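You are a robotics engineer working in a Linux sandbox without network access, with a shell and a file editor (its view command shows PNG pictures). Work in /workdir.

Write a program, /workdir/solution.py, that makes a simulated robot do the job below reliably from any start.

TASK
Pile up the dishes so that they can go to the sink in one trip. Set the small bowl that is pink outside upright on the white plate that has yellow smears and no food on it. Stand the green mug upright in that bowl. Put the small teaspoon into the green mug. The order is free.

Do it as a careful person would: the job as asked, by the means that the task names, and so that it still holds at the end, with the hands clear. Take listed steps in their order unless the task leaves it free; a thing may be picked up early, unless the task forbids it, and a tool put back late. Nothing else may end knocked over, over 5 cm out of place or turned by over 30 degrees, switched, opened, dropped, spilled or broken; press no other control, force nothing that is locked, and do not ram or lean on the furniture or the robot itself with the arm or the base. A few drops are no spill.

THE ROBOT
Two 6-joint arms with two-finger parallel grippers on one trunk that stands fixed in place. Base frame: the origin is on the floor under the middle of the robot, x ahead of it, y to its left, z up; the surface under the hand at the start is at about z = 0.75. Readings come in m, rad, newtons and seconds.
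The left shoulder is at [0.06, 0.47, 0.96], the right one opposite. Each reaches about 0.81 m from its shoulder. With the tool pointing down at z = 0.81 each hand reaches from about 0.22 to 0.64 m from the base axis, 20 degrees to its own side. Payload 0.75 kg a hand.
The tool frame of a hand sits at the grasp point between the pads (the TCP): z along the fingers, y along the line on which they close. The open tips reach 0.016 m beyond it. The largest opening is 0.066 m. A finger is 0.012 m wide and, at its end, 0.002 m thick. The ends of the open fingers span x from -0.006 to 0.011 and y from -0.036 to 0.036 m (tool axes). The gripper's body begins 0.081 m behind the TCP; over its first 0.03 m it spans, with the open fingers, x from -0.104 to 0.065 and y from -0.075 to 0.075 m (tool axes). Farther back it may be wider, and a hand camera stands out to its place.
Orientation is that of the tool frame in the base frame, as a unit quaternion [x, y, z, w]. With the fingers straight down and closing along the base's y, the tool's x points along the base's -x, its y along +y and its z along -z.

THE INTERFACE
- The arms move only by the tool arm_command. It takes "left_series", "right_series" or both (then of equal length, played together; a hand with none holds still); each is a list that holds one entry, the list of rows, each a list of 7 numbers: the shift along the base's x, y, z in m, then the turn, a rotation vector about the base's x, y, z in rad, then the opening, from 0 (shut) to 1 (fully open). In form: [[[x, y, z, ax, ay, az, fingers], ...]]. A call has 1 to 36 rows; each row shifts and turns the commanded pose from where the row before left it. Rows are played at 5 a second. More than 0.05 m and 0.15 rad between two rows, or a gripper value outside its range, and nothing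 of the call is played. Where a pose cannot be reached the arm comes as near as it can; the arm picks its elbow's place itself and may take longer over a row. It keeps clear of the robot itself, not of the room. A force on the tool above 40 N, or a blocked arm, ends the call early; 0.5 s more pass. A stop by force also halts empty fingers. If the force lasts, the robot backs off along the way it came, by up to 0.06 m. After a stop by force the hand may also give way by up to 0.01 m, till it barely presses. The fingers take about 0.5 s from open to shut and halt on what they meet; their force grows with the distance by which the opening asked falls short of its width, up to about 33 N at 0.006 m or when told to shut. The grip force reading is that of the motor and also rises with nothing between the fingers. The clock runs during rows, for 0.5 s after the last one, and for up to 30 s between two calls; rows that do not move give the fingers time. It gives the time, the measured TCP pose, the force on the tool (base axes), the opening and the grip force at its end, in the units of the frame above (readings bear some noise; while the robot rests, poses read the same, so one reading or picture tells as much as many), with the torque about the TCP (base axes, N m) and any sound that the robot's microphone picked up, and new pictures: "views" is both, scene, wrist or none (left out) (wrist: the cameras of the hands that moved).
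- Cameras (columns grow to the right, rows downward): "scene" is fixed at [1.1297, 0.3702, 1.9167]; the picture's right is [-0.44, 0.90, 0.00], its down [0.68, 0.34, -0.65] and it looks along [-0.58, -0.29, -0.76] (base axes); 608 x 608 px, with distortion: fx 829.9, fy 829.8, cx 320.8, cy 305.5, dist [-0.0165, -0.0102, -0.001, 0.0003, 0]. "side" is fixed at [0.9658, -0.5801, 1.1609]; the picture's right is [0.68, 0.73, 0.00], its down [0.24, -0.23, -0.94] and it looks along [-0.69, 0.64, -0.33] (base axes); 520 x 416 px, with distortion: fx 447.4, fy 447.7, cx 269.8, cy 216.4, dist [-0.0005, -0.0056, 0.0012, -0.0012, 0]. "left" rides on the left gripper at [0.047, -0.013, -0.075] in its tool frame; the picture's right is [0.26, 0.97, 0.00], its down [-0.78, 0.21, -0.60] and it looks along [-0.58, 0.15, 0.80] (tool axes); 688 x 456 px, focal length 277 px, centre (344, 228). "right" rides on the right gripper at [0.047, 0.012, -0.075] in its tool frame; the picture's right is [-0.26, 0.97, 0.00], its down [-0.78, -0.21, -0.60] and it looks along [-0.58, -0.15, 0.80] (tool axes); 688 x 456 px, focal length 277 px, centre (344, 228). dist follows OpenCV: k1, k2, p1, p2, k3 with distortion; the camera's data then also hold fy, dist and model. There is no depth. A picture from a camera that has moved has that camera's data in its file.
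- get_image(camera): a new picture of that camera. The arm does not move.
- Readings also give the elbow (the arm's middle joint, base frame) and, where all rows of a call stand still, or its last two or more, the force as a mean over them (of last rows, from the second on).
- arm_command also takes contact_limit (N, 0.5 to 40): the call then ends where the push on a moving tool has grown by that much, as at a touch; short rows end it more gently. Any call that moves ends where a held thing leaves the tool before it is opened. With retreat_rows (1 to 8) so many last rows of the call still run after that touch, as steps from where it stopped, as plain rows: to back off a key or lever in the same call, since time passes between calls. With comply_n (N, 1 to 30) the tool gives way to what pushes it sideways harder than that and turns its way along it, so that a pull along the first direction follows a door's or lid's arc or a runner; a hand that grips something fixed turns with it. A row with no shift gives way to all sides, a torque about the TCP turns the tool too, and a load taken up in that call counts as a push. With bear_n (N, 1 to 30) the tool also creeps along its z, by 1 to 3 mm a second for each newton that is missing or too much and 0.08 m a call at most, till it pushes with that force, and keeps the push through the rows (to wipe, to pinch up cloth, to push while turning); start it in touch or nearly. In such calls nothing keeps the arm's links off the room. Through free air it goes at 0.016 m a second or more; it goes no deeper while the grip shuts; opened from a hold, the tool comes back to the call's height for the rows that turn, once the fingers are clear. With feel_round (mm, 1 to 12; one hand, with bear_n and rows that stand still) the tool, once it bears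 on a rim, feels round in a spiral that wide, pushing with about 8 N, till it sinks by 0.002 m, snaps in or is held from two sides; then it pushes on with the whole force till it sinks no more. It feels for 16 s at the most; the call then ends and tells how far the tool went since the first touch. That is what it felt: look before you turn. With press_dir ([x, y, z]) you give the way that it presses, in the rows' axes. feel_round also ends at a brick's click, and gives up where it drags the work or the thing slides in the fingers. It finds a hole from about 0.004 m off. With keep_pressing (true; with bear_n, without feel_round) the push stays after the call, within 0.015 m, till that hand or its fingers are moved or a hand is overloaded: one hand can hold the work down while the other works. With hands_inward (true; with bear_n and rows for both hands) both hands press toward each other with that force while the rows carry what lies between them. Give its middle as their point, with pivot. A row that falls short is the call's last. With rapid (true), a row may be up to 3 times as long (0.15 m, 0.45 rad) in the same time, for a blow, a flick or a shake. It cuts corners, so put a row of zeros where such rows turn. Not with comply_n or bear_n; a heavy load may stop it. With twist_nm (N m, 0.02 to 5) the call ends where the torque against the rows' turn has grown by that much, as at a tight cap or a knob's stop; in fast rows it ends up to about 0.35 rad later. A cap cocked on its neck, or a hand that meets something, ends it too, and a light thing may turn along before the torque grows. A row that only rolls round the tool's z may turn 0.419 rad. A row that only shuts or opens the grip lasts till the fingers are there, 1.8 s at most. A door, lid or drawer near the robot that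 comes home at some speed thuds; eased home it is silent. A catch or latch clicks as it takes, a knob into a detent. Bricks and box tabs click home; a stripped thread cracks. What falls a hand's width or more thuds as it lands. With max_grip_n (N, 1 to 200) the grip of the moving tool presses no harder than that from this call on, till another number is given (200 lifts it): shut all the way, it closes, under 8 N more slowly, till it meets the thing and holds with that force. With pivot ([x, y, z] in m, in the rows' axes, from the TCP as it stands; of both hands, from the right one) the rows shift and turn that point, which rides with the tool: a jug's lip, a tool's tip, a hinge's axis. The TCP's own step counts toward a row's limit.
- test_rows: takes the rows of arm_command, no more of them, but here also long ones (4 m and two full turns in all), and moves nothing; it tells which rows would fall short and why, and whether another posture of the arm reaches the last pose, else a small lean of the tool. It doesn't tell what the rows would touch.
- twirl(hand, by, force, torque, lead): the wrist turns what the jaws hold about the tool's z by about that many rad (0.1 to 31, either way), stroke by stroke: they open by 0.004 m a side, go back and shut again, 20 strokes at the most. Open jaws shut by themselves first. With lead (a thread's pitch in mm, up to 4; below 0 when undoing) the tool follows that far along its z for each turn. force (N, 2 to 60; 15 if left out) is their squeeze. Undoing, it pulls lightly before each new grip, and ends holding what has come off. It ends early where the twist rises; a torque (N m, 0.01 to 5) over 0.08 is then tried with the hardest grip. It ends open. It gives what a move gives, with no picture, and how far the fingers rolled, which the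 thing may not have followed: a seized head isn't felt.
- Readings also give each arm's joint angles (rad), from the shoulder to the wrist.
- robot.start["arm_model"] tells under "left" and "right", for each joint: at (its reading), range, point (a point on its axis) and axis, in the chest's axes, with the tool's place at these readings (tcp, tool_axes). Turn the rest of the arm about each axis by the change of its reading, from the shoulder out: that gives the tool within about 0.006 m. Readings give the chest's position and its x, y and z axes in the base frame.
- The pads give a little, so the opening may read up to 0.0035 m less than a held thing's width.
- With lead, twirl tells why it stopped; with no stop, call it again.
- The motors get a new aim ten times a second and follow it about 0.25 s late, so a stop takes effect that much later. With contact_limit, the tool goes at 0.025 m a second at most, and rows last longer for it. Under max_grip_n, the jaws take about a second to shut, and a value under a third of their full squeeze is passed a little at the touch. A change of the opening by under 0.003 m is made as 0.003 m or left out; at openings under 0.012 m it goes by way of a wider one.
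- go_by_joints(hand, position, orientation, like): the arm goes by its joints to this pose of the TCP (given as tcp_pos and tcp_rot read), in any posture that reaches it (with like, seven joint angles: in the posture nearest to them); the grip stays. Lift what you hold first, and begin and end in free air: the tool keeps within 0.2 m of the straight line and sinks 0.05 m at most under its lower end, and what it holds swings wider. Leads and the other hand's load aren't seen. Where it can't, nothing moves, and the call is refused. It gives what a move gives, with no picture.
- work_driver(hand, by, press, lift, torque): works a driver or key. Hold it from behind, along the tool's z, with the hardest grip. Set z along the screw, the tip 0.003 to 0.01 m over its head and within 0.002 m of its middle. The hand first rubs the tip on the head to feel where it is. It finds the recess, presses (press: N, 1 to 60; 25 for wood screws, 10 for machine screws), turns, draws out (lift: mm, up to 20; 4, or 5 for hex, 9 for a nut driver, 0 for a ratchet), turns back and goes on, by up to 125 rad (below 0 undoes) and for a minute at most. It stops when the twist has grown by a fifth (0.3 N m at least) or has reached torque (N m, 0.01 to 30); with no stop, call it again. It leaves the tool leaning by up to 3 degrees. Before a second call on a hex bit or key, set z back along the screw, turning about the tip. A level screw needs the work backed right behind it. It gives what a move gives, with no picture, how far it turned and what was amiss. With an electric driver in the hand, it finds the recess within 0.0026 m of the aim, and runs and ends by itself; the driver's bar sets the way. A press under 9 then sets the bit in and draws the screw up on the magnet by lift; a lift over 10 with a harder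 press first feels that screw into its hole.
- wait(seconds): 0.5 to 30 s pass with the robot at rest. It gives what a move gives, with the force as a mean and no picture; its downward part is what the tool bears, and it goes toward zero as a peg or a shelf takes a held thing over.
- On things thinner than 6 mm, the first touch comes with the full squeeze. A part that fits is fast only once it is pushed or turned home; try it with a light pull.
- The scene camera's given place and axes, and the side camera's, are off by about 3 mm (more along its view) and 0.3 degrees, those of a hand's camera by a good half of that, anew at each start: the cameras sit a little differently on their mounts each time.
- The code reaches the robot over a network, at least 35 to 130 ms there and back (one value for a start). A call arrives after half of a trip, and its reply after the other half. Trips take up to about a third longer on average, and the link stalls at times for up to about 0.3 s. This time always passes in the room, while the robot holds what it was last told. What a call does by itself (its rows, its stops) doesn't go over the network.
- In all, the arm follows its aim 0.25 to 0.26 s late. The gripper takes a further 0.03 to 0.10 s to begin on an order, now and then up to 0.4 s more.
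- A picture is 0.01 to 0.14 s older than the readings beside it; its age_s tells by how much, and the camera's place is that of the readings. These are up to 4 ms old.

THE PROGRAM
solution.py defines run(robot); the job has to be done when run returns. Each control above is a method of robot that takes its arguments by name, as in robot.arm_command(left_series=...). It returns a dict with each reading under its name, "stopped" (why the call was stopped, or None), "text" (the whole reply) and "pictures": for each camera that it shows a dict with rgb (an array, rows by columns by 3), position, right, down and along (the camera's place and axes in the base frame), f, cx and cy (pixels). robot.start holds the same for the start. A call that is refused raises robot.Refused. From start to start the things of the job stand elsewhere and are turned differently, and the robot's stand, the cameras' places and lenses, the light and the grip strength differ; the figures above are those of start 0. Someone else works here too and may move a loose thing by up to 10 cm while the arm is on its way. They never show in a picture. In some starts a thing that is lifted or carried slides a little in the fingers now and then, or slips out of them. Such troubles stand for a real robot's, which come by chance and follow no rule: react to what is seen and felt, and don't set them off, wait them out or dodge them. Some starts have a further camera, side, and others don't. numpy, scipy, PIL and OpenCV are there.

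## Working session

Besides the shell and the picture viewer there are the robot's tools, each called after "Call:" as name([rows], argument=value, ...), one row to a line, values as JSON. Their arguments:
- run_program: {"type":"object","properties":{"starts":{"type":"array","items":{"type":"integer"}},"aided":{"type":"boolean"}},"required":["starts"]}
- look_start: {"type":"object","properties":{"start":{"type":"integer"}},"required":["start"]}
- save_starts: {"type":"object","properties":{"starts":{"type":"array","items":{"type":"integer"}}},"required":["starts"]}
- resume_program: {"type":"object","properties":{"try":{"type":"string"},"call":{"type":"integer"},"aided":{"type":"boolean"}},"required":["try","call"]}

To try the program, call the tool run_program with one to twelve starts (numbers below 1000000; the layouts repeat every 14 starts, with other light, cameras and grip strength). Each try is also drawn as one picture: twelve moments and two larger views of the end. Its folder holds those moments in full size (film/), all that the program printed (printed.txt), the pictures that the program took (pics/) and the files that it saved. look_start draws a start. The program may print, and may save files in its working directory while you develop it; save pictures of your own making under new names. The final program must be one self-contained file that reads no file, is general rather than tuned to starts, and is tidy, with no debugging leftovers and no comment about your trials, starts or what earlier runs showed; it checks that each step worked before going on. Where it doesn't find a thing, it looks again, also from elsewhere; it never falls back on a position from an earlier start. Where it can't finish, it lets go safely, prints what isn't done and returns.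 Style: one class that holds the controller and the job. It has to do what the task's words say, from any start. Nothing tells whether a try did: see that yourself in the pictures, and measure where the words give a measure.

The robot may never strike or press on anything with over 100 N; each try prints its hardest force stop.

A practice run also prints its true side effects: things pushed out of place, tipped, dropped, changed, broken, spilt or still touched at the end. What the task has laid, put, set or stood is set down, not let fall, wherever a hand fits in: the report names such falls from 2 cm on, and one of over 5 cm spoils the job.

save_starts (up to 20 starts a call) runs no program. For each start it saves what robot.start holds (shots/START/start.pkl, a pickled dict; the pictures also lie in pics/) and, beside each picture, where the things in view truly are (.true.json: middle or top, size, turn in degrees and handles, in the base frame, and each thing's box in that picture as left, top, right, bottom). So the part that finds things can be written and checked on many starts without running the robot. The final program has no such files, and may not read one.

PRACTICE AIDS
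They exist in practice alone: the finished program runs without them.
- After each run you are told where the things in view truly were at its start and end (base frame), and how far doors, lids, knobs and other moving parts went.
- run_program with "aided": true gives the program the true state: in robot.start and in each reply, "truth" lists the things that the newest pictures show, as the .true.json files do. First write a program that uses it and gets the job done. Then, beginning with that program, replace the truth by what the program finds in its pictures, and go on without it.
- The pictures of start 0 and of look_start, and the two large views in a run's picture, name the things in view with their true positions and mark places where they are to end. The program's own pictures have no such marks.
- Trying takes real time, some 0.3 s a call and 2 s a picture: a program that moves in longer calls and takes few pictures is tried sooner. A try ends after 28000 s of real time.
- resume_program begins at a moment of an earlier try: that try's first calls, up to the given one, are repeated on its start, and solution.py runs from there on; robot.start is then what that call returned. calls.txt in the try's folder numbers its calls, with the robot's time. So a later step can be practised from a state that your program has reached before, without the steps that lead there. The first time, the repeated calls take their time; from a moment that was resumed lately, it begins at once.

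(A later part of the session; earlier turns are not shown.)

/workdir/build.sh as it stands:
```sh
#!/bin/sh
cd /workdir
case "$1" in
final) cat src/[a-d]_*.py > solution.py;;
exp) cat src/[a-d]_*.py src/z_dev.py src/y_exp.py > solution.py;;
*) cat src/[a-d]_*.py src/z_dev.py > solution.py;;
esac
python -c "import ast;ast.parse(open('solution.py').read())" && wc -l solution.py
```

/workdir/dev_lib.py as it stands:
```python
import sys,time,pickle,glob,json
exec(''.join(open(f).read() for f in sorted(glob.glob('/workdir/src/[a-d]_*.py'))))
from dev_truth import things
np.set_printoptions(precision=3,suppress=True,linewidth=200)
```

```bash
cd /workdir && sed -n 1,350p src/d_job.py
```

```text
# ------------------------------------------------------------------- the job

class DishPiler:
    """Sees the dishes, moves the arms and does the job.

    A step that does not go as expected raises RuntimeError; the hand then lets
    go safely and the job goes on from a fresh look at the table.
    """

    def __init__(self, robot):
        self.robot = robot
        self.joints, self.gap = {}, {}
        self.take_readings(robot.start)
        self.sliding = {hand: np.zeros(6) for hand in HANDS}
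        self.beyond = {hand: lead(self.joints[hand], self.sliding[hand]) for hand in HANDS}
        self.opening = {hand: 1.0 for hand in HANDS}
        # Where each tool truly is beside its reading, how sure that is, and in which posture it was found.
        self.error = {hand: np.r_[-0.006 * UP, 0.0, 0.0, 0.0] for hand in HANDS}
        self.doubt = {hand: np.diag(np.square([0.008] * 3 + [0.04] * 3)) for hand in HANDS}
        self.checked_at = dict(self.joints)
        self.checks = {hand: [(self.joints[hand], self.error[hand], self.doubt[hand])] for hand in HANDS}
        self.casts = {}
        self.things = {}
        self.backdrop, self.clutter = None, MAST
        self.handle_votes = np.zeros(72)
        self.held = None
        self.spoon_put = False
        self.spoon_found, self.false_spoons = None, []
        self.vain_searches = 0

    # ---- motion

    def take_readings(self, reply):
        for hand, side in zip(HANDS, (-1, 1)):
            self.joints[hand] = np.array(reply[hand + '_joint angles'])[[0, 1, 3, 4, 5, 6]] * (side, 1, 1, side, 1, side)
            self.gap[hand] = reply[hand + '_finger_gap']

    def tool(self, hand):
        return nudged(forward(hand, self.joints[hand]), self.error[hand])

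    def solve(self, hand, tools):
        return inverse(hand, nudged(tools, -self.error[hand]))

    def send(self, hand, moves, openings=None):
        """Play rows. False if they were cut short by the friction of a stretched arm."""
        rows = np.c_[moves, np.full(len(moves), self.opening[hand]) if openings is None else openings]
        for part in np.array_split(rows, (len(rows) + 35) // 36):
            reply = self.robot.arm_command(**{hand + '_series': [part.tolist()]})
            self.take_readings(reply)
            if reply['stopped']:
                self.beyond[hand] = np.zeros(6)
                if 'force' in reply['stopped'] and stretch(self.joints[hand]) > 0:
                    return False
                raise RuntimeError(f'the {hand} arm was stopped: {reply["stopped"]}')
        return True

    def set_gap(self, hand, gap):
        """Open or shut the fingers gently."""
        for _ in range(3):
            self.opening[hand] = gap / FULL_GAP
            openings = np.linspace(min(self.gap[hand] / FULL_GAP, 1.0), self.opening[hand], 5)[[1, 2, 3, 4, 4]]
            if self.send(hand, np.zeros((5, 6)), openings):
                return
        raise RuntimeError(f'the {hand} fingers are held up')

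    def follow(self, hand, path, speed):
        """Go along a joint path, with the aim ahead of the joints by their sag and friction."""
        for _ in range(8):
            path = paced(hand, np.vstack([self.joints[hand], path]), speed)
            sliding = [self.sliding[hand]]
            for step in np.diff(path, axis=0):
                sliding.append(np.clip(sliding[-1] + step / 0.002, -1, 1))
            beyond = np.vstack([self.beyond[hand], lead(path, np.array(sliding))[1:]])
            self.sliding[hand], self.beyond[hand] = sliding[-1], beyond[-1]
            aims = forward(hand, path + beyond)
            moves = np.c_[np.diff(aims[:, :3, 3], axis=0), turn_between(aims[:-1], aims[1:])]
            pieces = np.maximum(np.linalg.norm(moves[:, :3], axis=1) / 0.048,
                                np.linalg.norm(moves[:, 3:], axis=1) / 0.145).astype(int) + 1
            if self.send(hand, np.repeat(moves / pieces[:, None], pieces, axis=0)):
                return
            path = path[np.linalg.norm(path[:-1] - self.joints[hand], axis=1).argmin() + 1:]
        raise RuntimeError(f'the {hand} arm is held up')

    def settle(self, hand, goal, tolerance=0.003):
        tolerance += 0.003 * stretch(self.joints[hand])
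        for _ in range(3):
            tool = self.tool(hand)
            if max(np.linalg.norm(goal[:3, 3] - tool[:3, 3]), 0.12 * np.linalg.norm(turn_between(tool, goal))) < tolerance:
                return
            errors = self.solve(hand, goal) - self.joints[hand]
            self.follow(hand, self.joints[hand] + errors * (np.abs(errors) > 0.002), 0.015)

    def smooth(self, path):
        return strain(path).max() < 1.25 and np.abs(np.diff(path, axis=0)).max() < 0.6

    def glide(self, hand, goal, speed=0.015, tolerance=0.003):
        """Move the tool along a straight line."""
        path = self.solve(hand, straight(self.tool(hand), goal))
        if not self.smooth(path):
            raise RuntimeError(f'the {hand} arm cannot go straight there')
        self.follow(hand, path, speed)
        self.settle(hand, goal, tolerance)

    def travel(self, hand, goal):
        """Swing to a posture, raised by the shoulder over all that stands on the table."""
        path = np.linspace(self.joints[hand], goal, 40)
        points = np.r_[BODY, FINGERS]
        obstacles = np.r_[self.obstacles()[1:], TABLE_TOP]
        if self.held:
            points = np.r_[points, placed(self.held.pose, underside(self.held.name))]
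        else:
            obstacles[-1, 3] += 0.1
        tools = forward(hand, path)
        far = (np.linalg.norm(tools[:, :3, 3] - tools[[0, -1], None, :3, 3], axis=-1).max(1) > 0.05).any()
        lifted = path.copy()
        for _ in range(4 * far):
            tools = nudged(forward(hand, lifted), self.error[hand])
            rises = ramped(rise_over(placed(tools, points), obstacles, 0.04), tools[:, :3, 3])
            lifted[:, 1] -= rises / np.maximum(np.linalg.norm((tools[:, :3, 3] - SHOULDER[hand])[:, :2], axis=1), 0.3)
        self.follow(hand, np.vstack([lifted, goal]), 0.02 if self.held else 0.04)

    def swing(self, hand, goal):
        """Travel to a tool pose, going by the check of the hand that was made in the most similar posture."""
        joints = self.solve(hand, goal)
        self.checked_at[hand], self.error[hand], self.doubt[hand] = min(
            self.checks[hand][1:] or self.checks[hand], key=lambda check: np.linalg.norm((check[0] - joints) * (1, 1, 1, 1, 1, 0.2)))
        self.travel(hand, self.solve(hand, goal))

    def park(self, hand):
        if np.abs(self.joints[hand] - PARKED).max() > 0.1:
            self.travel(hand, PARKED)

    def land(self, hand, expected, beyond):
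        """Lower the tool in short steps till it is borne, or is `beyond` the height at which it should be.
        The push that builds up is taken off again. Gives how far above that height the tool ends."""
        heights = [self.tool(hand)[2, 3]]
        while heights[-1] > expected - beyond:
            self.follow(hand, self.solve(hand, shifted(self.tool(hand), -0.004 * UP)), 0.01)
            heights.append(self.tool(hand)[2, 3])
            steps = 2 if heights[-1] < expected + 0.007 else 4
            if len(heights) > steps and (sunk := heights[-1 - steps] - heights[-1]) < 0.0015 * steps:
                self.send(hand, np.r_[(0.004 * steps - sunk) * UP, 0.0, 0.0, 0.0][None])
                break
        return heights[-1] - expected

    # ---- seeing

    def snap(self, camera):
        view = make_view(self.robot.get_image(camera=camera)['pictures'][camera], self.casts.get(camera), camera in HANDS)
        self.casts[camera] = view.cast
        if camera in HANDS:
            view.mount = np.linalg.inv(forward(camera, self.joints[camera])) @ view.camera
            view.camera = self.tool(camera) @ view.mount
        return view

    def standing(self):
        """The round things that are not in the hand, uppermost first."""
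        return {name: self.things[name] for name in ('mug', 'bowl', 'plate')
                if name in self.things and not (self.held and self.held.name == name)}

    def stacked(self, name):
        """Whether a thing is too near the middle of its support to be beside it."""
        support = self.standing().get(SUPPORT.get(name))
        return support is not None and name in self.things and apart(self.things[name], support) < 0.085

    def uncovered(self, view, name):
        """A view without what stands or is held in front of a round thing."""
        order = ['mug', 'bowl', 'plate']
        if name == 'mug' and self.stacked(name):
            view = within_bowl(view, self.things['bowl'])
        if self.held and self.held.name in order:
            order.insert(0, order.pop(order.index(self.held.name)))
        return behind(view, {other: self.things[other] for other in order[:order.index(name)] if other in self.things})

    def freedom(self, name, spread):
        """Spreads of a standing thing's pose; a mug in the bowl may lean."""
        if name == 'mug' and self.stacked(name):
            return np.array([0.002, 0.002, 0.001, 0.04, 0.04, 1e-5])
        return np.array([spread, spread, 1e-5, 1e-5, 1e-5, 1e-5])

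    def relocate(self, view, name, area, least):
        """Search an area for a round thing and note its place; False if it does not show there."""
        view = self.uncovered(view, name)
        found = [frame for frame, score in find_round(view, name, area) if score > least]
        if name == 'plate' and not self.stacked('bowl'):
            found = [frame for frame in found for yellow, food in [plate_marks(view, frame)] if yellow > 0.02 and food < 0.1]
        if not found:
            return False
        known = self.things.get(name, found[0])
        self.things[name] = found[0] @ pose(rotation=about('z', yaw_of(known) - yaw_of(found[0])))
        if name == 'mug' and apart(known, found[0]) > (0.08 if self.stacked(name) else 0.01):
            self.handle_votes[:] = 0.0
        return True

    def seat_mug(self, *views):
        """Find how the mug leans in the bowl, where it can only rock about its middle."""
        seat = pose(self.things['bowl'][:3, 3] + ROUND['bowl'].floor * UP, about('z', yaw_of(self.things['mug']))) @ MUG_SEAT
        middle = pose(ROUND['mug'].height / 2 * UP)
        views = [self.uncovered(view, 'mug') for view in views]
        self.things['mug'] = best_pose(
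            lambda frames, slack: sum(evidence(view, 'mug', frames, slack if view.on_hand else slack // 2) for view in views),
            lambda x: nudged(seat @ middle, x) @ np.linalg.inv(middle), (0.002, 0.002, 0.001, 0.2, 0.2, 1e-5))

    def rest_on_support(self, view, name):
        """Slide a thing along the line of sight to the height of what it stands on, and fit it there."""
        if name == 'mug' and self.stacked(name):
            self.seat_mug(view)
        else:
            frame = self.things[name]
            height = TABLE + ROUND['plate'].floor * self.stacked(name)
            sight = view.camera[:3, 3] - frame[:3, 3]
            self.things[name] = shifted(frame, sight * (height - frame[2, 3]) / sight[2])
        self.things[name] = refined(self.uncovered(view, name), name, self.things[name], self.freedom(name, 0.01))[0]

    def note_handle(self, view):
        """Turn the mug's frame toward where the views so far show its handle."""
        votes = self.handle_votes + handle_evidence(view, self.things['mug'])
        best = sum(np.roll(votes, step) for step in (-1, 0, 0, 1)).argmax()
        self.handle_votes = np.roll(votes, -best)
        self.things['mug'] = self.things['mug'] @ pose(rotation=about('z', circle(72)[best]))

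    def note_spoon(self, view, area):
        """Note the most spoon-like thing in an area that has not turned out to be something else."""
        for frame, score in find_spoons(behind(view, self.standing(), 4), area):
            if score > 0.5 and all(np.abs(frame - false).max() > 0.15 or apart(frame, false) > 0.01 for false in self.false_spoons):
                self.things['spoon'] = self.spoon_found = frame
                return True
        return False

    def survey(self):
        """Find everything on the table with both arms out of the way."""
        for hand in HANDS:
            self.park(hand)
        view = self.snap('scene')
        for name in ('mug', 'bowl', 'plate'):
            known = self.things.get(name)
            if known is not None and self.relocate(view, name, around(known, 0.04), 0.15):
                continue
            if not self.relocate(view, name, WORK_AREA, 0.2):
                self.things.pop(name, None)
        for name in reversed(self.standing()):
            self.rest_on_support(view, name)
        if 'mug' in self.things:
            self.note_handle(view)

        clutter, free = find_clutter(behind(view, self.standing(), 4))
        self.backdrop, self.clutter = view, np.r_[MAST, clutter]
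        self.things.pop('spoon', None)
        self.note_spoon(free, SPOON_AREA)

    def look(self, hand):
        """Fit the hand's true pose, what it holds and what stands around to the scene
        picture and the hand's own. Gives, for each camera, the round things it bears out."""
        scene, wrist = self.snap('scene'), self.snap(hand)
        read, mount = forward(hand, self.joints[hand]), wrist.mount
        moved = np.abs(self.joints[hand] - self.checked_at[hand]).max()
        doubt = self.doubt[hand] + np.diag(np.square([min(0.001 + 0.006 * moved, 0.006)] * 3
                                                     + [min(0.01 + 0.03 * moved, 0.035)] * 3))
        error, held = self.error[hand], self.held if self.held and self.held.name in ROUND else None

        background = wrist
        if held:
            downward = -read[2, :3] * (1, 0, 1)
            in_hand = np.diag(np.square([0.003, 0.002, 0.003, 0.08, 0.08, 0.05]))
            in_hand[:3, :3] += np.outer(downward, downward) * 0.011 ** 2
            slide = searched(lambda x, slack: evidence(wrist, held.name, nudged(np.eye(4), x) @ held.pose, slack, mount),
                             np.zeros(6), in_hand)
            self.things[held.name] = nudged(read, error) @ nudged(np.eye(4), slide) @ held.pose
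            background = behind(wrist, {held.name: self.things[held.name]}, 4)

        for name, frame in self.standing().items():
            if not shows(self.uncovered(scene, name), name, frame) and self.relocate(scene, name, around(frame, 0.13), 0.3):
                self.rest_on_support(scene, name)
        standing = self.standing()

        def agreement(errors, slack):
            cameras = nudged(read, errors) @ mount
            return sum(evidence(background, name, np.broadcast_to(frame, cameras.shape), slack, cameras)
                       for name, frame in standing.items())

        found = searched(agreement, error, doubt)
        wrist.camera = nudged(read, found) @ mount
        if 'mug' in standing and self.stacked('mug'):
            self.seat_mug(scene, background)
            standing = self.standing()
        names = list(standing) + ([held.name] if held else [])
        if held:
            self.things[held.name] = nudged(read, found) @ nudged(np.eye(4), slide) @ held.pose

        def sightings():
            views = [(camera, name, self.uncovered(view, name)) for camera, view in (('scene', scene), (hand, wrist)) for name in names]
            return [(camera, name, view) for camera, name, view in views if shows(view, name, self.things[name], slack=4)]

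        seen = sightings()

        def state(x):
            tool = nudged(read, error + x[:6])
            frames = {name: nudged(frame, x[6 + 6 * i:12 + 6 * i]) for i, (name, frame) in enumerate(standing.items())}
            if held:
                frames[held.name] = tool @ nudged(np.eye(4), x[-6:]) @ held.pose
            return frames, {'scene': scene.camera, hand: tool @ mount}

        def drawn(x):
            frames, cameras = state(x)
            return [(view, name, frames[name], cameras[camera]) for camera, name, view in seen]

        priors = [doubt] + [np.diag(self.freedom(name, 0.003) ** 2) for name in standing] + ([in_hand] if held else [])
        x = np.r_[found - error, np.zeros(6 * len(standing)), slide if held else []]
        if seen:
            x, covariance = fit_outlines(drawn, x, np.linalg.inv(block_diag(*priors)), (5, 4, 3, 2, 2))
            frames, cameras = state(x)
            self.things.update(frames)
            if any(camera == hand and name in standing for camera, name, _ in seen):
                self.checks[hand].append((self.joints[hand], error + x[:6], covariance[:6, :6]))
            self.checked_at[hand], self.error[hand], self.doubt[hand] = self.joints[hand], error + x[:6], covariance[:6, :6]
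            if held:
                held.pose = nudged(np.eye(4), x[-6:]) @ held.pose
        wrist.camera = self.tool(hand) @ mount
        seen = sightings()
        if 'mug' in standing and (hand, 'mug') in [sighting[:2] for sighting in seen]:
            self.note_handle(wrist)
        return SimpleNamespace(hand=hand, scene=scene, wrist=wrist, anywhere={name for _, name, _ in seen},
                               in_wrist={name for camera, name, _ in seen if camera == hand})

    # ---- planning

    def obstacles(self, *leave_out):
        leave_out += (self.held.name,) if self.held else ()
        return np.concatenate([self.clutter] + [cylinders(name, frame) for name, frame in self.things.items()
                                                if name not in leave_out])

    def hold_costs(self, hand, name, frames, holds, most=1.0):
        """What it costs to hold a thing at each of these poses in each of these ways; inf where it can't be."""
        tools = frames[:, None] @ holds
        hanging = frames[:, None, 2, 0] < -0.5
        rise = 0.1 * hanging + 0.06 + 0.03 * (name == 'mug')
        stages = np.stack([tools, standing_off(tools), shifted(tools, rise[..., None] * UP)])
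        joints = self.solve(hand, stages)
        strains = strain(joints).max(0)
        usable = (strains < most) & (np.ptp(joints, axis=0).max(-1) < 1.0)
        if name == 'spoon':
            usable &= ~hanging | (placed(holds, 0.016 * UP[None])[:, 0, 0] < -0.008)
        costs = np.full(usable.shape, np.inf)
        tools = tools[usable]
        support = (SUPPORT[name],) if name != 'mug' else ()
        room = np.minimum(clearance(placed(tools, BODY), np.r_[self.obstacles(name), TABLE_TOP]),
                          clearance(placed(tools, FINGERS), self.obstacles(name, *support)) + 0.008)
        risk = 3 * np.clip((0.04 - room) / 0.028, 0, 1) ** 2 + 1.5 * unseen(self.backdrop, placed(tools, BODY)).any(-1)
```

```bash
cd /workdir && sed -n 351,700p src/d_job.py
```

```text
        effort = 1.5 * strains ** 2 + 5 * stretch(joints).max(0) ** 2
        if name == 'spoon':
            effort += 3 * hanging * np.clip(1 - side_on(self.backdrop, frames)[:, None] / 0.8, 0, 1) ** 2
        costs[usable] = np.where(room > 0.012, effort[usable] + risk, np.inf)
        return costs, joints[0]

    def route(self, hand, name, hold, start, goal):
        """The joint path on which an upright thing is carried over the others to above its goal, or None."""
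        swing = (yaw_of(goal @ np.linalg.inv(start)) + np.pi) % (2 * np.pi) - np.pi
        share = np.linspace(0, 1, 30)
        points = np.r_[underside(name), placed(hold, BODY)]
        for angle in (swing, swing - 2 * np.pi * np.sign(swing)):
            frames = pose(start[:3, 3] + share[:, None] * (goal[:3, 3] - start[:3, 3]),
                          about('z', angle * (share - 1) + yaw_of(goal)))
            rises = rise_over(placed(frames, points), np.r_[self.obstacles(name), TABLE_TOP], 0.022)
            path = self.solve(hand, shifted(frames, ramped(rises, frames[:, :3, 3])[:, None] * UP) @ hold)
            if self.smooth(path):
                return path
        return None

    def cheapest(self, name, goals, onward, caution):
        """The cheapest hand, grasp and goal with which a thing can be carried; `onward` is each goal's own cost."""
        holds, risks = grasps(name)
        options = []
        for hand in HANDS:
            first, start = self.hold_costs(hand, name, self.things[name][None], holds)
            first = first[0] + caution * risks
            usable = np.argsort(first)[:min(np.isfinite(first).sum(), 40000 // len(goals))]
            second, end = self.hold_costs(hand, name, goals, holds[usable])
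            total = first[usable] + second + onward[:, None] + 0.08 * np.square(end - start[:, usable])[..., 3:].sum(-1)
            for goal, hold in zip(*np.unravel_index(np.argsort(total, axis=None)[:60], total.shape)):
                options.append(SimpleNamespace(cost=total[goal, hold], hand=hand, hold=holds[usable[hold]], goal=goals[goal]))
        for option in sorted((option for option in options if option.cost < np.inf), key=lambda option: option.cost):
            if name == 'spoon' or self.route(option.hand, name, option.hold, self.things[name], option.goal) is not None:
                return option
        return SimpleNamespace(cost=np.inf)

    def free_spots(self, name):
        """Poses on the bare table amid the dishes at which a thing can be left for another grasp."""
        spots = on_level(((0.32, 0.6), (-0.3, 0.26)), 0.05)
        spots = spots[clearance(spots[:, None, :3, 3] - UP, self.obstacles(name)) > 0.095]
        spots = spots[bare(self.backdrop, spots, 0.08)]
        return (spots[:, None] @ pose(rotation=about('z', circle(12 if name == 'spoon' else 4)))).reshape(-1, 4, 4)

    def onward_costs(self, name, spots, goals):
        """What it would cost to bring a thing from each of these spots to its support."""
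        holds, risks = grasps(name)
        costs = np.full(len(spots), np.inf)
        for hand in HANDS:
            last = self.hold_costs(hand, name, goals, holds)[0].min(0) + risks
            usable = np.argsort(last)[:40]
            costs = np.minimum(costs, (self.hold_costs(hand, name, spots, holds[usable])[0] + last[usable]).min(1))
        return costs

    def plan(self, name, aside=False):
        """Which hand takes a thing how, and where it goes: to its support, or else to a free spot."""
        goals = resting_poses(name, self.things[SUPPORT[name]])
        best = self.cheapest(name, goals, np.full(len(goals), np.inf if aside else 0.0), 1.0)
        best.direct = True
        if best.cost > 4.0 and len(spots := self.free_spots(name)):
            onward = 3.0 + 3.0 * apart(spots, self.things[name]) + self.onward_costs(name, spots, goals)
            relay = self.cheapest(name, spots, onward, 0.5)
            relay.direct = False
            best = min(best, relay, key=lambda option: option.cost)
        if best.cost == np.inf:
            self.false_spoons += [self.spoon_found] * (name == 'spoon')
            raise RuntimeError(f'no hand can bring the {name} to the {SUPPORT[name]}')
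        return best

    # ---- handling

    def approach(self, name, aside):
        """Bring open fingers just above a thing, following the thing if it has been moved."""
        for _ in range(4):
            plan, planned = self.plan(name, aside), self.things[name]
            hand = plan.hand
            self.park(HANDS[hand == 'left'])
            if name == 'spoon' and plan.direct:
                # Shut fingers will hide the mug, so the hand is checked against it now.
                self.opening[hand] = 1.0
                tool = shifted(plan.goal @ plan.hold, 0.13 * UP)
                camera_up = tool @ pose(rotation=about('z', np.pi * (tool[2, 0] < 0)))
                self.swing(hand, camera_up if strain(self.solve(hand, camera_up)) < 1.2 else tool)
                self.look(hand)
            self.opening[hand] = OPEN_GAP[name] / FULL_GAP
            self.swing(hand, shifted(standing_off(planned @ plan.hold), 0.015 * UP))
            for _ in range(4):
                self.sight(hand, name)
                if apart(self.things[name], planned) > 0.03 or np.linalg.norm(turn_between(self.things[name], planned)) > 0.3:
                    break
                above, tool = raised(self.things[name] @ plan.hold, HOVER[name]), self.tool(hand)
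                if np.linalg.norm((above - tool)[:3, 3]) < 0.012 and np.linalg.norm(turn_between(above, tool)) < 0.1:
                    return plan
                self.glide(hand, above, tolerance=0.005)
        raise RuntimeError(f'the {name} does not stay in its place')

    def sight(self, hand, name, height_known=False):
        """Make sure of a thing's place, as the hand's own camera sees it."""
        if name == 'spoon':
            view = behind(self.snap(hand), self.standing(), 4)
            spreads = (0.014, 0.012, 0.002 if height_known else 0.006, 0.06, 0.05, 0.07)
            spoon = fitted_spoon(view, levelled(self.things[name]), spreads)
            if spoon is not None:
                self.things[name] = spoon
                return
            self.false_spoons.append(self.spoon_found)
        elif name in self.look(hand).anywhere:
            return
        raise RuntimeError(f'the {name} is not where it was')

    def reach(self, name, plan):
        """Bring the open fingers round a thing. For the spoon they feel for the table."""
        hand = plan.hand
        for _ in range(3):
            grasp = self.things[name] @ plan.hold
            self.glide(hand, raised(grasp, 0.018 if name == 'spoon' else 0.04), tolerance=0.004)
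            if name == 'spoon':
                self.land(hand, grasp[2, 3], 0.02)
                lowest = placed(self.tool(hand), TIPS * (1, self.gap[hand], 1))[:, 2].min()
                self.error[hand] = self.error[hand] + np.r_[(TABLE - lowest) * UP, 0.0, 0.0, 0.0]
            else:
                self.glide(hand, grasp, 0.01)
            self.sight(hand, name, height_known=True)
            tool = self.tool(hand)
            miss = (self.things[name] @ plan.hold - tool)[:3, 3]
            if np.linalg.norm(miss) < 0.012 and abs(miss @ tool[:3, 1]) < 0.007:
                return
            self.glide(hand, raised(tool, HOVER[name]), tolerance=0.02)
            if np.linalg.norm(miss) > 0.04:
                break
        raise RuntimeError(f'the fingers do not get round the {name}')

    def pick(self, name, plan):
        hand = plan.hand
        self.reach(name, plan)
        self.set_gap(hand, 0.0)
        if self.gap[hand] < HOLDING_GAP:
            raise RuntimeError(f'the fingers missed the {name}')
        # The pads centre and align the thing; within their plane it stays as it lay.
        tool = self.tool(hand)
        off = np.linalg.inv(tool) @ self.things[name] @ plan.hold
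        off = nudged(np.eye(4), np.r_[off[:3, 3], turn_between(np.eye(4), off)] * (1, 0, 1, 0, 1, 0))
        self.held = SimpleNamespace(hand=hand, name=name, pose=off @ np.linalg.inv(plan.hold),
                                    origin=self.things[name], overlap=overlap(name, plan.hold))
        self.glide(hand, shifted(tool, 0.025 * UP), 0.01, 0.01)
        self.check_hold()

    def check_hold(self):
        """Look at the held thing, which may have slid in the fingers."""
        held = self.held
        if self.gap[held.hand] < HOLDING_GAP:
            raise RuntimeError(f'the {held.name} has slipped out of the fingers')
        seen = self.look(held.hand)
        tool = self.tool(held.hand)
        frame = tool @ held.pose
        if held.name == 'spoon' and frame[2, 0] < -0.5 and clearance(placed(frame, SPOON[-1:]), self.obstacles()) > 0.005:
            if (swung := swung_spoon(seen.scene, self.backdrop, tool, frame)) is not None:
                held.pose = np.linalg.inv(tool) @ swung
        self.things[held.name] = tool @ held.pose
        return seen

    def held_badly(self):
        """Whether the spoon has rolled onto its edge, or a dish has slid down to the fingertips."""
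        held = self.held
        if held.name == 'spoon':
            return self.gap[held.hand] < ROLLED_GAP
        return overlap(held.name, np.linalg.inv(held.pose)) < min(held.overlap - 0.008, 0.014)

    def carry(self, goals, height):
        """Bring the held thing to a height above the best of these poses, and give that pose's index."""
        hand, name, hold = self.held.hand, self.held.name, np.linalg.inv(self.held.pose)
        costs, joints = self.hold_costs(hand, name, goals, hold[None], 1.15)
        costs = costs[:, 0] + 0.3 * np.square(joints[:, 0] - self.joints[hand])[:, 3:].sum(1)
        for best in [index for index in np.argsort(costs) if costs[index] < np.inf]:
            above = shifted(goals[best], height * UP)
            if name == 'spoon':
                self.swing(hand, above @ hold)
            elif (path := self.route(hand, name, hold, self.things[name], above)) is not None:
                self.follow(hand, path, 0.02)
            else:
                continue
            self.settle(hand, above @ hold)
            return best
        raise RuntimeError(f'the {name} cannot be carried to its place')

    def deliver(self, spot=None):
        """Carry the held thing to its support, or else to a spot on the table, and set it down."""
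        hand, name = self.held.hand, self.held.name
        support = SUPPORT[name] if spot is None else None

        def goals():
            return resting_poses(name, self.things[support]) if support else spot[None]

        hover = ROUND[support].height - ROUND[support].floor + 0.025 if support else 0.025
        best = self.carry(goals(), hover + 0.04 * (support == 'mug'))
        for _ in range(4):
            seen = self.check_hold()
            if support and support not in seen.anywhere:
                raise RuntimeError(f'the {support} is not where it was')
            if support == 'mug' and self.held_badly():
                raise RuntimeError('the spoon has rolled in the fingers')
            goal = goals()[best]
            if apart(self.things[name], goal) > 0.02 or np.linalg.norm(turn_between(self.things[name], goal)) > 0.25:
                best = self.carry(goals(), hover)
            elif apart(self.things[name], goal) > 0.006 or self.things[name][2, 3] > goal[2, 3] + hover + 0.02:
                self.glide(hand, shifted(goal, hover * UP) @ np.linalg.inv(self.held.pose))
            else:
                break
        else:
            raise RuntimeError(f'the {name} does not come to rest above its place')
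        self.glide(hand, shifted(goal, 0.022 * UP) @ np.linalg.inv(self.held.pose), 0.012)
        self.check_hold()
        if apart(goals()[best], goal) > 0.015:
            raise RuntimeError(f'the {support} has moved')
        goal = goals()[best] @ np.linalg.inv(self.held.pose)
        self.glide(hand, shifted(goal, 0.01 * UP), 0.008)
        self.land(hand, goal[2, 3], 0.0)
        self.let_go(hand)
        self.spoon_put = support == 'mug'

    def let_go(self, hand):
        if self.held:
            self.things[self.held.name] = self.tool(hand) @ self.held.pose
        self.held = None
        self.set_gap(hand, max(0.03, self.opening[hand] * FULL_GAP))
        self.glide(hand, raised(self.tool(hand), 0.05), 0.012, 0.02)

    def back_off(self):
        """After a trouble: put down what is still held, and draw the hand away."""
        for hand in HANDS:
            if np.abs(self.joints[hand] - PARKED).max() < 0.1:
                continue
            with suppress(RuntimeError, self.robot.Refused):
                self.send(hand, np.zeros((2, 6)))
                if self.held and self.gap[hand] > HOLDING_GAP:
                    self.glide(hand, shifted(self.tool(hand), 0.03 * UP), tolerance=0.02)
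                    self.check_hold()
                    self.deliver(self.held.origin)
                    continue
            with suppress(RuntimeError, self.robot.Refused):
                if self.held and self.gap[hand] > HOLDING_GAP:
                    tool = self.tool(hand)
                    lowest = placed(tool @ self.held.pose, underside(self.held.name))[:, 2].min()
                    self.land(hand, tool[2, 3] - lowest + TABLE, 0.0)
            with suppress(RuntimeError, self.robot.Refused):
                self.let_go(hand)

    # ---- the steps

    def vantage(self, target, distance):
        """Look down on a point with the camera of whichever hand gets there best."""
        yaw, tilt = grid(circle(24), np.radians([10, 20, 30, 40])).T
        tools = pose(target + distance * UP, about('z', yaw) @ about('y', np.pi + tilt)) @ pose(-CAMERA)
        room = clearance(placed(tools, np.r_[BODY, FINGERS]), self.obstacles())
        joints = {hand: self.solve(hand, tools) for hand in HANDS}
        costs = {hand: strain(angles) + 0.1 * stretch(angles) + (tilt - 0.45) ** 2 + 9 * (room < 0.04)
                 for hand, angles in joints.items()}
        hand = min(HANDS, key=lambda hand: costs[hand].min())
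        if costs[hand].min() > 1.3:
            return None
        self.park(HANDS[hand == 'left'])
        self.opening[hand] = 1.0
        self.swing(hand, tools[costs[hand].argmin()])
        return self.look(hand)

    def search(self, name):
        """Look for a thing from above, with the hands' cameras."""
        for target in on_level(((0.33, 0.6), (-0.3, 0.31)), 0.2):
            seen = self.vantage(target[:3, 3], 0.32)
            area = around(target, 0.22)
            if seen and (self.note_spoon(seen.wrist, area) if name == 'spoon' else self.relocate(seen.wrist, name, area, 0.3)):
                if name != 'spoon':
                    self.rest_on_support(seen.wrist, name)
                return
        self.false_spoons = []
        self.vain_searches += 1
        raise RuntimeError(f'the {name} was not found')

    def sits(self, name):
        """Whether the bowl or the mug stands upright amid its support."""
        return (self.stacked(name) and apart(self.things[name], self.things[SUPPORT[name]]) < 0.022
                and tilt_of(self.things[name]) < (14 if self.spoon_put else 10))

    def undone(self):
        """The things that are not in their places yet, in the order in which they are to be moved."""
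        self.survey()
        for name in ('plate', 'bowl', 'mug'):
            if name not in self.things:
                self.search(name)
        spoon_in_doubt = self.spoon_put or 'spoon' not in self.things
        if self.sits('bowl') and self.stacked('mug') and (spoon_in_doubt or not self.sits('mug')):
            seen = self.vantage(self.things['mug'][:3, 3] + ROUND['mug'].height * UP, 0.16)
            if seen and not self.sits('mug'):
                seen = self.look(seen.hand)
            self.spoon_put = bool(seen) and spoon_stands_in(seen.wrist, self.things['mug'])
        left = [name for name in ('bowl', 'mug') if not self.sits(name)]
        return left + ['spoon'] * bool(left or not self.spoon_put)

    def move(self, name):
        """Bring a thing to its place, or a step nearer to it."""
        aside = name == 'bowl' and self.stacked('mug')
        if aside:
            name = 'mug'
        if name not in self.things:
            self.search(name)
        plan = self.approach(name, aside)
        self.pick(name, plan)
        if self.held_badly() and self.held.origin[2, 3] < TABLE + 0.01 and (plan.direct or name != 'spoon'):
            self.deliver(self.held.origin)
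        else:
            self.deliver(None if plan.direct else plan.goal)

    def run(self):
        left = list(SUPPORT)
        for moves_left in range(MOST_MOVES, -1, -1):
            try:
                left = self.undone()
                if not left or not moves_left:
                    break
                self.move(left[0])
            except (RuntimeError, self.robot.Refused) as trouble:
                print('Trouble:', trouble)
                self.back_off()
                if self.vain_searches == 2:
                    break
        for hand in HANDS:
            with suppress(RuntimeError, self.robot.Refused):
                self.park(hand)
        for name in left:
            print(f'Not done: the {name} was not seen in its place {"on" if name == "bowl" else "in"} the {SUPPORT[name]}.')


def run(robot):
    DishPiler(robot).run()
```

```bash
cd /workdir && cat src/z_dev.py; cat dev_s9.py; cat dev_plan.py
```

```text
# ---- dev tail
import copy as _copy, pickle as _pickle, traceback as _tb, time as _time
np.set_printoptions(precision=3, suppress=True, linewidth=200)
_NM = {'curry plate': 'plate', 'small bowl': 'bowl', 'mug': 'mug', 'teaspoon': 'spoon'}


class _Spy:
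    def __init__(s, robot):
        s.r = robot; s.start = robot.start; s.Refused = robot.Refused; s.n = 0; s.log = []; s.truth = {}; s.inhand = None; s.last = robot.start
        s.keep('start', {}, robot.start)

    def keep(s, name, kw, rep):
        small = {k: v for k, v in rep.items() if k != 'pictures'}
        small['pictures'] = {c: {k: v for k, v in p.items() if k != 'rgb'} for c, p in (rep.get('pictures') or {}).items()}
        s.log.append((s.n, name, kw, small)); s.last = rep if "clock" in rep else s.last
        T = rep.get('truth')
        if isinstance(T, dict): T = T.get('things')
        for t in T or []:
            if t['name'] in _NM and not (t['name'] == 'mug' and abs(t['yaw'] - 110) < 0.2 and t['centre'][0] > 0.6): s.truth[_NM[t['name']]] = t
        if rep.get('stopped'): print(s.n, 'STOPPED', rep['stopped'][:70])
        job = getattr(s, 'job', None) if 'job' in vars(s) else None
        if job and job.held and 'clock' in rep and job.held.name in s.truth:
            h, t = job.held.hand, s.truth[job.held.name]
            job.take_readings(rep); tool = job.tool(h)
            c = (np.array(t['centre']) - tool[:3, 3]) @ tool[:3, :3] * 1000
            now = np.r_[c, job.gap[h] * 4000]
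            if s.inhand is None or s.inhand[0] is not job.held: s.inhand = (job.held, now)
            if np.abs(now - s.inhand[1]).max() > 7: print(s.n, 'SLIDE', job.held.name, np.round(now - s.inhand[1])[:3], 'g%.4f T%d z%.3f' % (job.gap[h], t['tilt'], t['centre'][2]))
            s.inhand = (job.held, now)

    def __getattr__(s, name):
        def call(**kw):
            s.n += 1
            rep = getattr(s.r, name)(**kw); s.keep(name, kw, rep); return rep
        return call


class _Dev(DishPiler):
    snaps = []

    def state(self):
        return _copy.deepcopy({k: v for k, v in vars(self).items() if k not in ('robot', 'plan', 'backdrop')})

    def show(self, tag):
        out = []
        for n, f in self.things.items():
            t = self.robot.truth.get(n)
            held = self.held and self.held.name == n
            if held or tag == 'SURVEY' or n == getattr(self, 'now', None):
                s = '%s%s (%.3f %.3f %.3f t%.0f)' % (n[0], '*' if held else '', *f[:3, 3], tilt_of(f))
                if t:
                    c = placed(f, np.array([{'plate': (0, 0, .014), 'bowl': (0, 0, .031), 'mug': (.019, 0, .0475), 'spoon': (0, 0, .007)}[n]]))[0]
                    s += '[%.0f %.0f %.0f T%d]' % (*(1000 * (c - t['centre'])), t['tilt'])
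                out.append(s)
        print(self.robot.n, '%.0fs' % self.robot.last['clock'], tag, ' '.join(out))

    def look(self, hand):
        before, n = self.state(), self.robot.n
        seen = super().look(hand)
        if self.held: self.things[self.held.name] = self.tool(hand) @ self.held.pose
        self.snaps.append(('look', hand, n, before, self.state(), dict(self.robot.truth)))
        self.show('look %s S:%s W:%s e%s r%s g%.4f' % (hand[0], ''.join(sorted(x[0] for x in seen.anywhere)), ''.join(sorted(x[0] for x in seen.in_wrist)),
                  np.round(self.error[hand][:3] * 1000).astype(int).tolist(), np.round(np.degrees(self.error[hand][3:]), 1).tolist(), self.gap[hand]))
        return seen

    def survey(self):
        for hand in HANDS:
            self.park(hand)
        before, n = self.state(), self.robot.n
        out = super().survey()
        self.snaps.append(('survey', None, n, before, self.state(), dict(self.robot.truth)))
        self.show('SURVEY')
        return out

    def sight(self, hand, name, height_known=False):
        before, n = self.state(), self.robot.n
        try:
            super().sight(hand, name, height_known)
        finally:
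            if name == 'spoon':
                self.snaps.append(('sight', hand, n, before, self.state(), dict(self.robot.truth)))
                self.show('sight z%.3f' % self.tool(hand)[2, 3])

    def undone(self):
        out = super().undone(); print('UNDONE', out); return out

    def plan(self, name, aside=False):
        p = super().plan(name, aside); self.now = name
        print('PLAN', name, p.hand, '%.2f' % p.cost, 'direct' if p.direct else 'relay', 'elbow %.2f' % self.solve(p.hand, self.things[name] @ p.hold)[2], 'tilt %.0f %.0f' % (180 - tilt_of(self.things[name] @ p.hold), 180 - tilt_of(p.goal @ p.hold)))
        return p

    def land(self, hand, expected, beyond):
        n = self.robot.n
        out = super().land(hand, expected, beyond)
        print(self.robot.n, 'land', np.round([1000 * (e[3][hand + '_tcp_pos'][2] + self.error[hand][2] - expected) for e in self.robot.log if e[0] >= n], 1))
        return out

    def settle(self, hand, goal, tolerance=0.003):
        n = self.robot.n; e0 = np.linalg.norm(goal[:3, 3] - self.tool(hand)[:3, 3])
        super().settle(hand, goal, tolerance)
        self.snaps.append(('settle', e0, self.robot.n - n, np.linalg.norm(goal[:3, 3] - self.tool(hand)[:3, 3]), tolerance))


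_Job = _Dev


def run(robot):
    spy = _Spy(robot); t0 = _time.time()
    try:
        spy.job = _Job(spy); spy.job.run()
    except Exception:
        print(_tb.format_exc()[-900:])
    print(' ' * 2000, 'TRUTH', {k: (v['centre'], v['tilt']) for k, v in spy.truth.items()})
    print('END calls', spy.n, 'clock', spy.last['clock'], 'cpu %.0f' % _time.process_time())
    _pickle.dump((spy.log, _Dev.snaps), open('log.pkl', 'wb'))
from dev_view import *
# replay held looks: in-hand estimate vs truth
class Rob:
    def __init__(s,P): s.P=P
    def get_image(s,camera): return {'pictures':{camera:s.P[camera]}}
E=[]
for d in sorted(glob.glob('runs/*/log.pkl')):
    tag=d.split('/')[1]
    if int(tag[:3])<int(sys.argv[1]): continue
    R=Run(tag)
    for sn in R.looks:
        kind,hand,n,before,after,T=sn
        h=before['held']
        if kind!='look' or not h or h.name=='spoon' or n>160: continue
        j=R.job(before); j.robot=Rob(R.pics(sn)); j.look(hand); nm=h.name
        c={'bowl':(0,0,.031),'mug':(.019,0,.0475)}[nm]
        jo=R.job(after)
        e=[(placed(x.tool(hand)@x.held.pose,np.array([c]))[0]-T[nm]['centre'])[2]*1000 for x in (jo,j)]
        o=[overlap(nm,np.linalg.inv(x.pose))*1000 for x in (h,jo.held,j.held)]
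        E.append(e)
        if max(np.abs(e))>6 or o[2]<15: print(tag[4:],n+2,nm,'g%.1f'%(1000*j.gap[hand]),'dz old/new',np.round(e),'overlap before/old/new',np.round(o))
print(np.sqrt(np.mean(np.square(E),0)),len(E))
from dev_lib import *
class R: pass
print(forward('right',PARKED))
for s in map(int,sys.argv[1:]):
    r=R(); r.start=pickle.load(open(f'shots/{s}/start.pkl','rb'))
    r.get_image=lambda camera: r.start
    j=DishPiler(r); j.park=lambda h:None; t0=time.time(); j.survey(); t1=time.time()
    for h in HANDS: seen=j.look(h); 0 and print(s,h,seen.in_wrist,j.error[h][:3]*1000,np.degrees(j.error[h][3:]))
    t2=time.time(); print('  clutter',j.clutter[1:,:3].round(2).tolist())
    for n in ('bowl','mug','spoon'):
        for k in range(3):
            try: p=j.plan(n)
            except RuntimeError as e: print('  ',e); break
            a=j.things[n]@p.hold; b=p.goal@p.hold
            print('  ',n,p.hand,'%.2f'%p.cost,'direct' if p.direct else 'RELAY %s'%p.goal[:2,3],'tilt %.0f %.0f'%(180-tilt_of(a),180-tilt_of(b)),j.solve(p.hand,a).round(1),j.solve(p.hand,b).round(1))
            j.things[n]=p.goal
            if p.direct: break
    print('  times %.1f %.1f %.1f'%(t1-t0,t2-t1,time.time()-t2))
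import resource; print('MB',resource.getrusage(0).ru_maxrss//1024)
```

```bash
cd /workdir && ./build.sh && time python dev_s9.py 13 && time python dev_plan.py 0 1 2 3 4 5 6 2>&1 | cut -c1-170
```

```text
1608 solution.py
start28 17 bowl g10.4 dz old/new [ 1. -6.] overlap before/old/new [29. 27. 20.]
start28 112 mug g6.2 dz old/new [10.  2.] overlap before/old/new [37. 28. 15.]
start30 18 bowl g9.7 dz old/new [-6. -7.] overlap before/old/new [29. 26. 26.]
start30 53 mug g7.6 dz old/new [-0. -8.] overlap before/old/new [33. 32. 28.]
start30 124 mug g4.7 dz old/new [2. 8.] overlap before/old/new [26. 26. 24.]
start32 17 bowl g10.3 dz old/new [-2. -8.] overlap before/old/new [29. 27. 22.]
start33 23 bowl g3.0 dz old/new [ 0. -8.] overlap before/old/new [30. 18. 14.]
start35 17 bowl g9.7 dz old/new [-5. -9.] overlap before/old/new [30. 25. 20.]
start35 21 bowl g3.0 dz old/new [13.  9.] overlap before/old/new [25. 25. 23.]
start35 24 bowl g3.0 dz old/new [13. 11.] overlap before/old/new [25. 25. 23.]
start36 18 bowl g9.4 dz old/new [-5. -8.] overlap before/old/new [29. 28. 25.]
start36 23 bowl g9.4 dz old/new [-4. -8.] overlap before/old/new [28. 26. 24.]
start36 50 mug g6.8 dz old/new [-2. -3.] overlap before/old/new [18. 15. 14.]
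start36 55 mug g6.5 dz old/new [5. 1.] overlap before/old/new [15. 16. 14.]
start37 22 bowl g2.7 dz old/new [ 3. -1.] overlap before/old/new [27. 20. 13.]
start37 26 bowl g2.7 dz old/new [ 1. -2.] overlap before/old/new [20. 18. 12.]
start37 30 bowl g2.7 dz old/new [ 2. -6.] overlap before/old/new [18. 16. 10.]
start37 56 mug g3.9 dz old/new [15.  5.] overlap before/old/new [23. 14.  6.]
start38 23 bowl g9.3 dz old/new [-0. -6.] overlap before/old/new [31. 31. 29.]
start38 31 bowl g9.3 dz old/new [-2. -7.] overlap before/old/new [31. 32. 29.]
start40 24 bowl g9.6 dz old/new [ -6. -11.] overlap before/old/new [27. 26. 20.]
start41 20 bowl g3.8 dz old/new [ 8. -3.] overlap before/old/new [30. 27. 18.]
[3.555 3.789] 104
[[-1.     0.     0.002  0.25 ]
 [ 0.     1.     0.    -0.47 ]
 [-0.002  0.    -1.     1.098]
 [ 0.     0.     0.     1.   ]]
  clutter [[0.68, -0.35, 0.1], [0.3, -0.6, 0.1], [0.53, 0.4, 0.05], [0.67, 0.36, 0.05], [0.48, -0.48, 0.1], [0.26, -0.28, 0.05], [0.64, 0.35, 0.05]]
   bowl left 0.06 direct tilt 20 20 [-0.8  0.4  2.   0.6  0.6  0.1] [-1.3  0.6  1.6  0.4  0.7  0.6]
   mug left 1.65 direct tilt 30 30 [-0.8  0.8  1.1  0.4  0.8 -0.8] [-1.2  0.6  1.5  0.5  0.7 -1. ]
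   spoon right 7.72 RELAY [ 0.47 -0.15] tilt 29 29 [ 0.5  1.   1.   0.2  0.7 -0.6] [ 0.4  0.6  1.8  0.8  0.5 -1.8]
   spoon right 0.93 direct tilt 0 72 [ 0.7  0.9  1.1  0.   1.2 -0.9] [ 0.7  0.9  1.3  1.2  1.7 -2.2]
  times 1.6 0.9 0.3
  clutter [[0.67, -0.44, 0.1], [0.53, 0.3, 0.05], [0.46, -0.58, 0.1], [0.25, -0.38, 0.05]]
   bowl right 0.07 direct tilt 20 20 [ 1.3  0.9  1.1 -0.2  0.9 -0.9] [ 1.1  0.3  2.1 -0.5  0.6 -0. ]
   mug right 3.18 direct tilt 40 40 [ 0.6  0.9  1.   0.6  0.7 -0.8] [ 0.6  0.3  2.2  1.1  0.8 -2. ]
   spoon right 0.31 direct tilt 18 54 [ 0.5  0.9  1.1 -0.3  1.   1.2] [0.5 0.6 1.5 0.9 1.6 0.9]
  times 1.5 0.8 0.1
  clutter [[0.63, -0.45, 0.1], [0.49, 0.3, 0.05], [0.63, 0.26, 0.05], [0.79, 0.15, 0.05], [0.42, -0.58, 0.1], [0.21, -0.38, 0.05]]
   bowl right 0.02 direct tilt 20 20 [ 1.2  0.8  1.2 -0.3  1.1 -0.1] [ 1.2  0.3  2.2 -0.4  0.7  0.3]
   mug right 1.83 direct tilt 30 30 [ 0.9  0.9  1.1  0.3  0.8 -0.5] [ 0.6  0.   2.4  0.9  0.6 -1.6]
   spoon right 5.96 RELAY [ 0.47 -0.1 ] tilt 29 29 [0.5 1.1 0.9 0.1 0.8 0.2] [ 0.9  1.   1.1 -0.5  1.2  2.2]
   spoon right 0.52 direct tilt 9 63 [ 0.6  0.9  1.2  0.2  1.1 -1.5] [0.4 0.4 2.  1.  1.5 0.7]
  times 1.5 0.9 0.3
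  clutter [[0.69, -0.4, 0.1], [0.54, 0.35, 0.05], [0.68, 0.31, 0.05], [0.5, -0.54, 0.1], [0.27, -0.32, 0.05]]
   bowl left 0.23 direct tilt 20 20 [-0.6  0.2  2.3 -0.7  0.6  0.2] [-1.   0.9  1.  -0.1  0.9 -1.3]
   mug left 3.06 direct tilt 40 40 [-0.8  0.8  1.3  0.8  0.9 -1.6] [-1.1  0.9  1.  -0.2  0.5  0.2]
   spoon right 6.20 RELAY [0.32 0.05] tilt 27 27 [ 0.5  1.   1.  -0.2  0.7  0.5] [ 1.2  0.8  1.4 -0.4  0.6  0.9]
   spoon left 1.87 direct tilt 27 81 [-0.8  0.8  1.4 -0.5  1.1 -1.1] [-0.8  0.9  1.2 -1.9  1.   2.2]
  times 1.5 0.9 0.3
  clutter [[0.24, -0.28, 0.05]]
   bowl left 0.01 direct tilt 20 20 [-0.9  0.5  1.8  0.4  0.9 -0.4] [-1.3  0.9  1.1  0.4  1.2 -0.1]
   mug left 1.64 direct tilt 30 30 [-0.6  0.8  1.2  0.5  0.9 -1.2] [-1.1  0.6  1.6  0.6  0.7 -1.2]
   spoon right 5.45 RELAY [ 0.52 -0.2 ] tilt 21 21 [ 0.7  1.   0.9 -0.   0.8  0.6] [ 0.5  1.   1.   0.4  1.1 -1.3]
   spoon right 1.02 direct tilt 0 72 [ 0.6  0.9  1.  -0.   1.1 -1. ] [ 0.7  0.9  1.2  1.2  1.5 -2.1]
  times 1.5 0.8 0.3
  clutter [[0.29, -0.66, 0.1], [0.67, -0.41, 0.1], [0.53, 0.34, 0.05], [0.46, -0.54, 0.1], [0.25, -0.34, 0.05], [0.66, 0.28, 0.05]]
   bowl left 0.10 direct tilt 20 20 [-0.9  0.4  2.1  0.5  0.7 -0.3] [-1.2  0.9  1.1  0.3  0.9  0.8]
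   mug left 1.77 direct tilt 30 30 [-0.9  0.5  1.7  0.7  0.6 -1.3] [-1.1  0.8  1.1  0.2  0.7 -0.4]
   spoon right 1.39 direct tilt 21 54 [0.6 1.  1.  0.1 0.8 0.4] [ 1.2  0.7  1.3 -0.8  1.5 -1.1]
  times 1.5 0.8 0.1
  clutter [[0.67, -0.31, 0.1], [0.67, 0.41, 0.05], [0.53, 0.44, 0.05], [0.25, -0.23, 0.05]]
   bowl left 0.02 direct tilt 20 20 [-0.3  0.4  2.1 -0.5  0.8  0.6] [-0.9  0.8  1.2 -0.4  1.2  0.3]
   mug left 2.54 direct tilt 40 40 [-0.5  0.9  1.1 -0.6  0.6  0.9] [-0.9  0.5  1.8 -1.   0.8  1.8]
   spoon right 5.23 RELAY [ 0.47 -0.15] tilt 29 29 [ 0.6  1.   1.   0.2  0.7 -0.8] [ 0.5  0.9  1.1  0.5  1.2 -2.4]
   spoon right 0.66 direct tilt 9 63 [ 0.8  0.8  1.4 -0.2  1.   1.4] [0.9 0.4 2.  2.  0.6 0.7]
  times 1.6 0.9 0.4
MB 398
real	0m49.224s
user	0m47.684s
sys	0m1.626s

real	0m19.063s
user	0m18.879s
sys	0m0.312s
```

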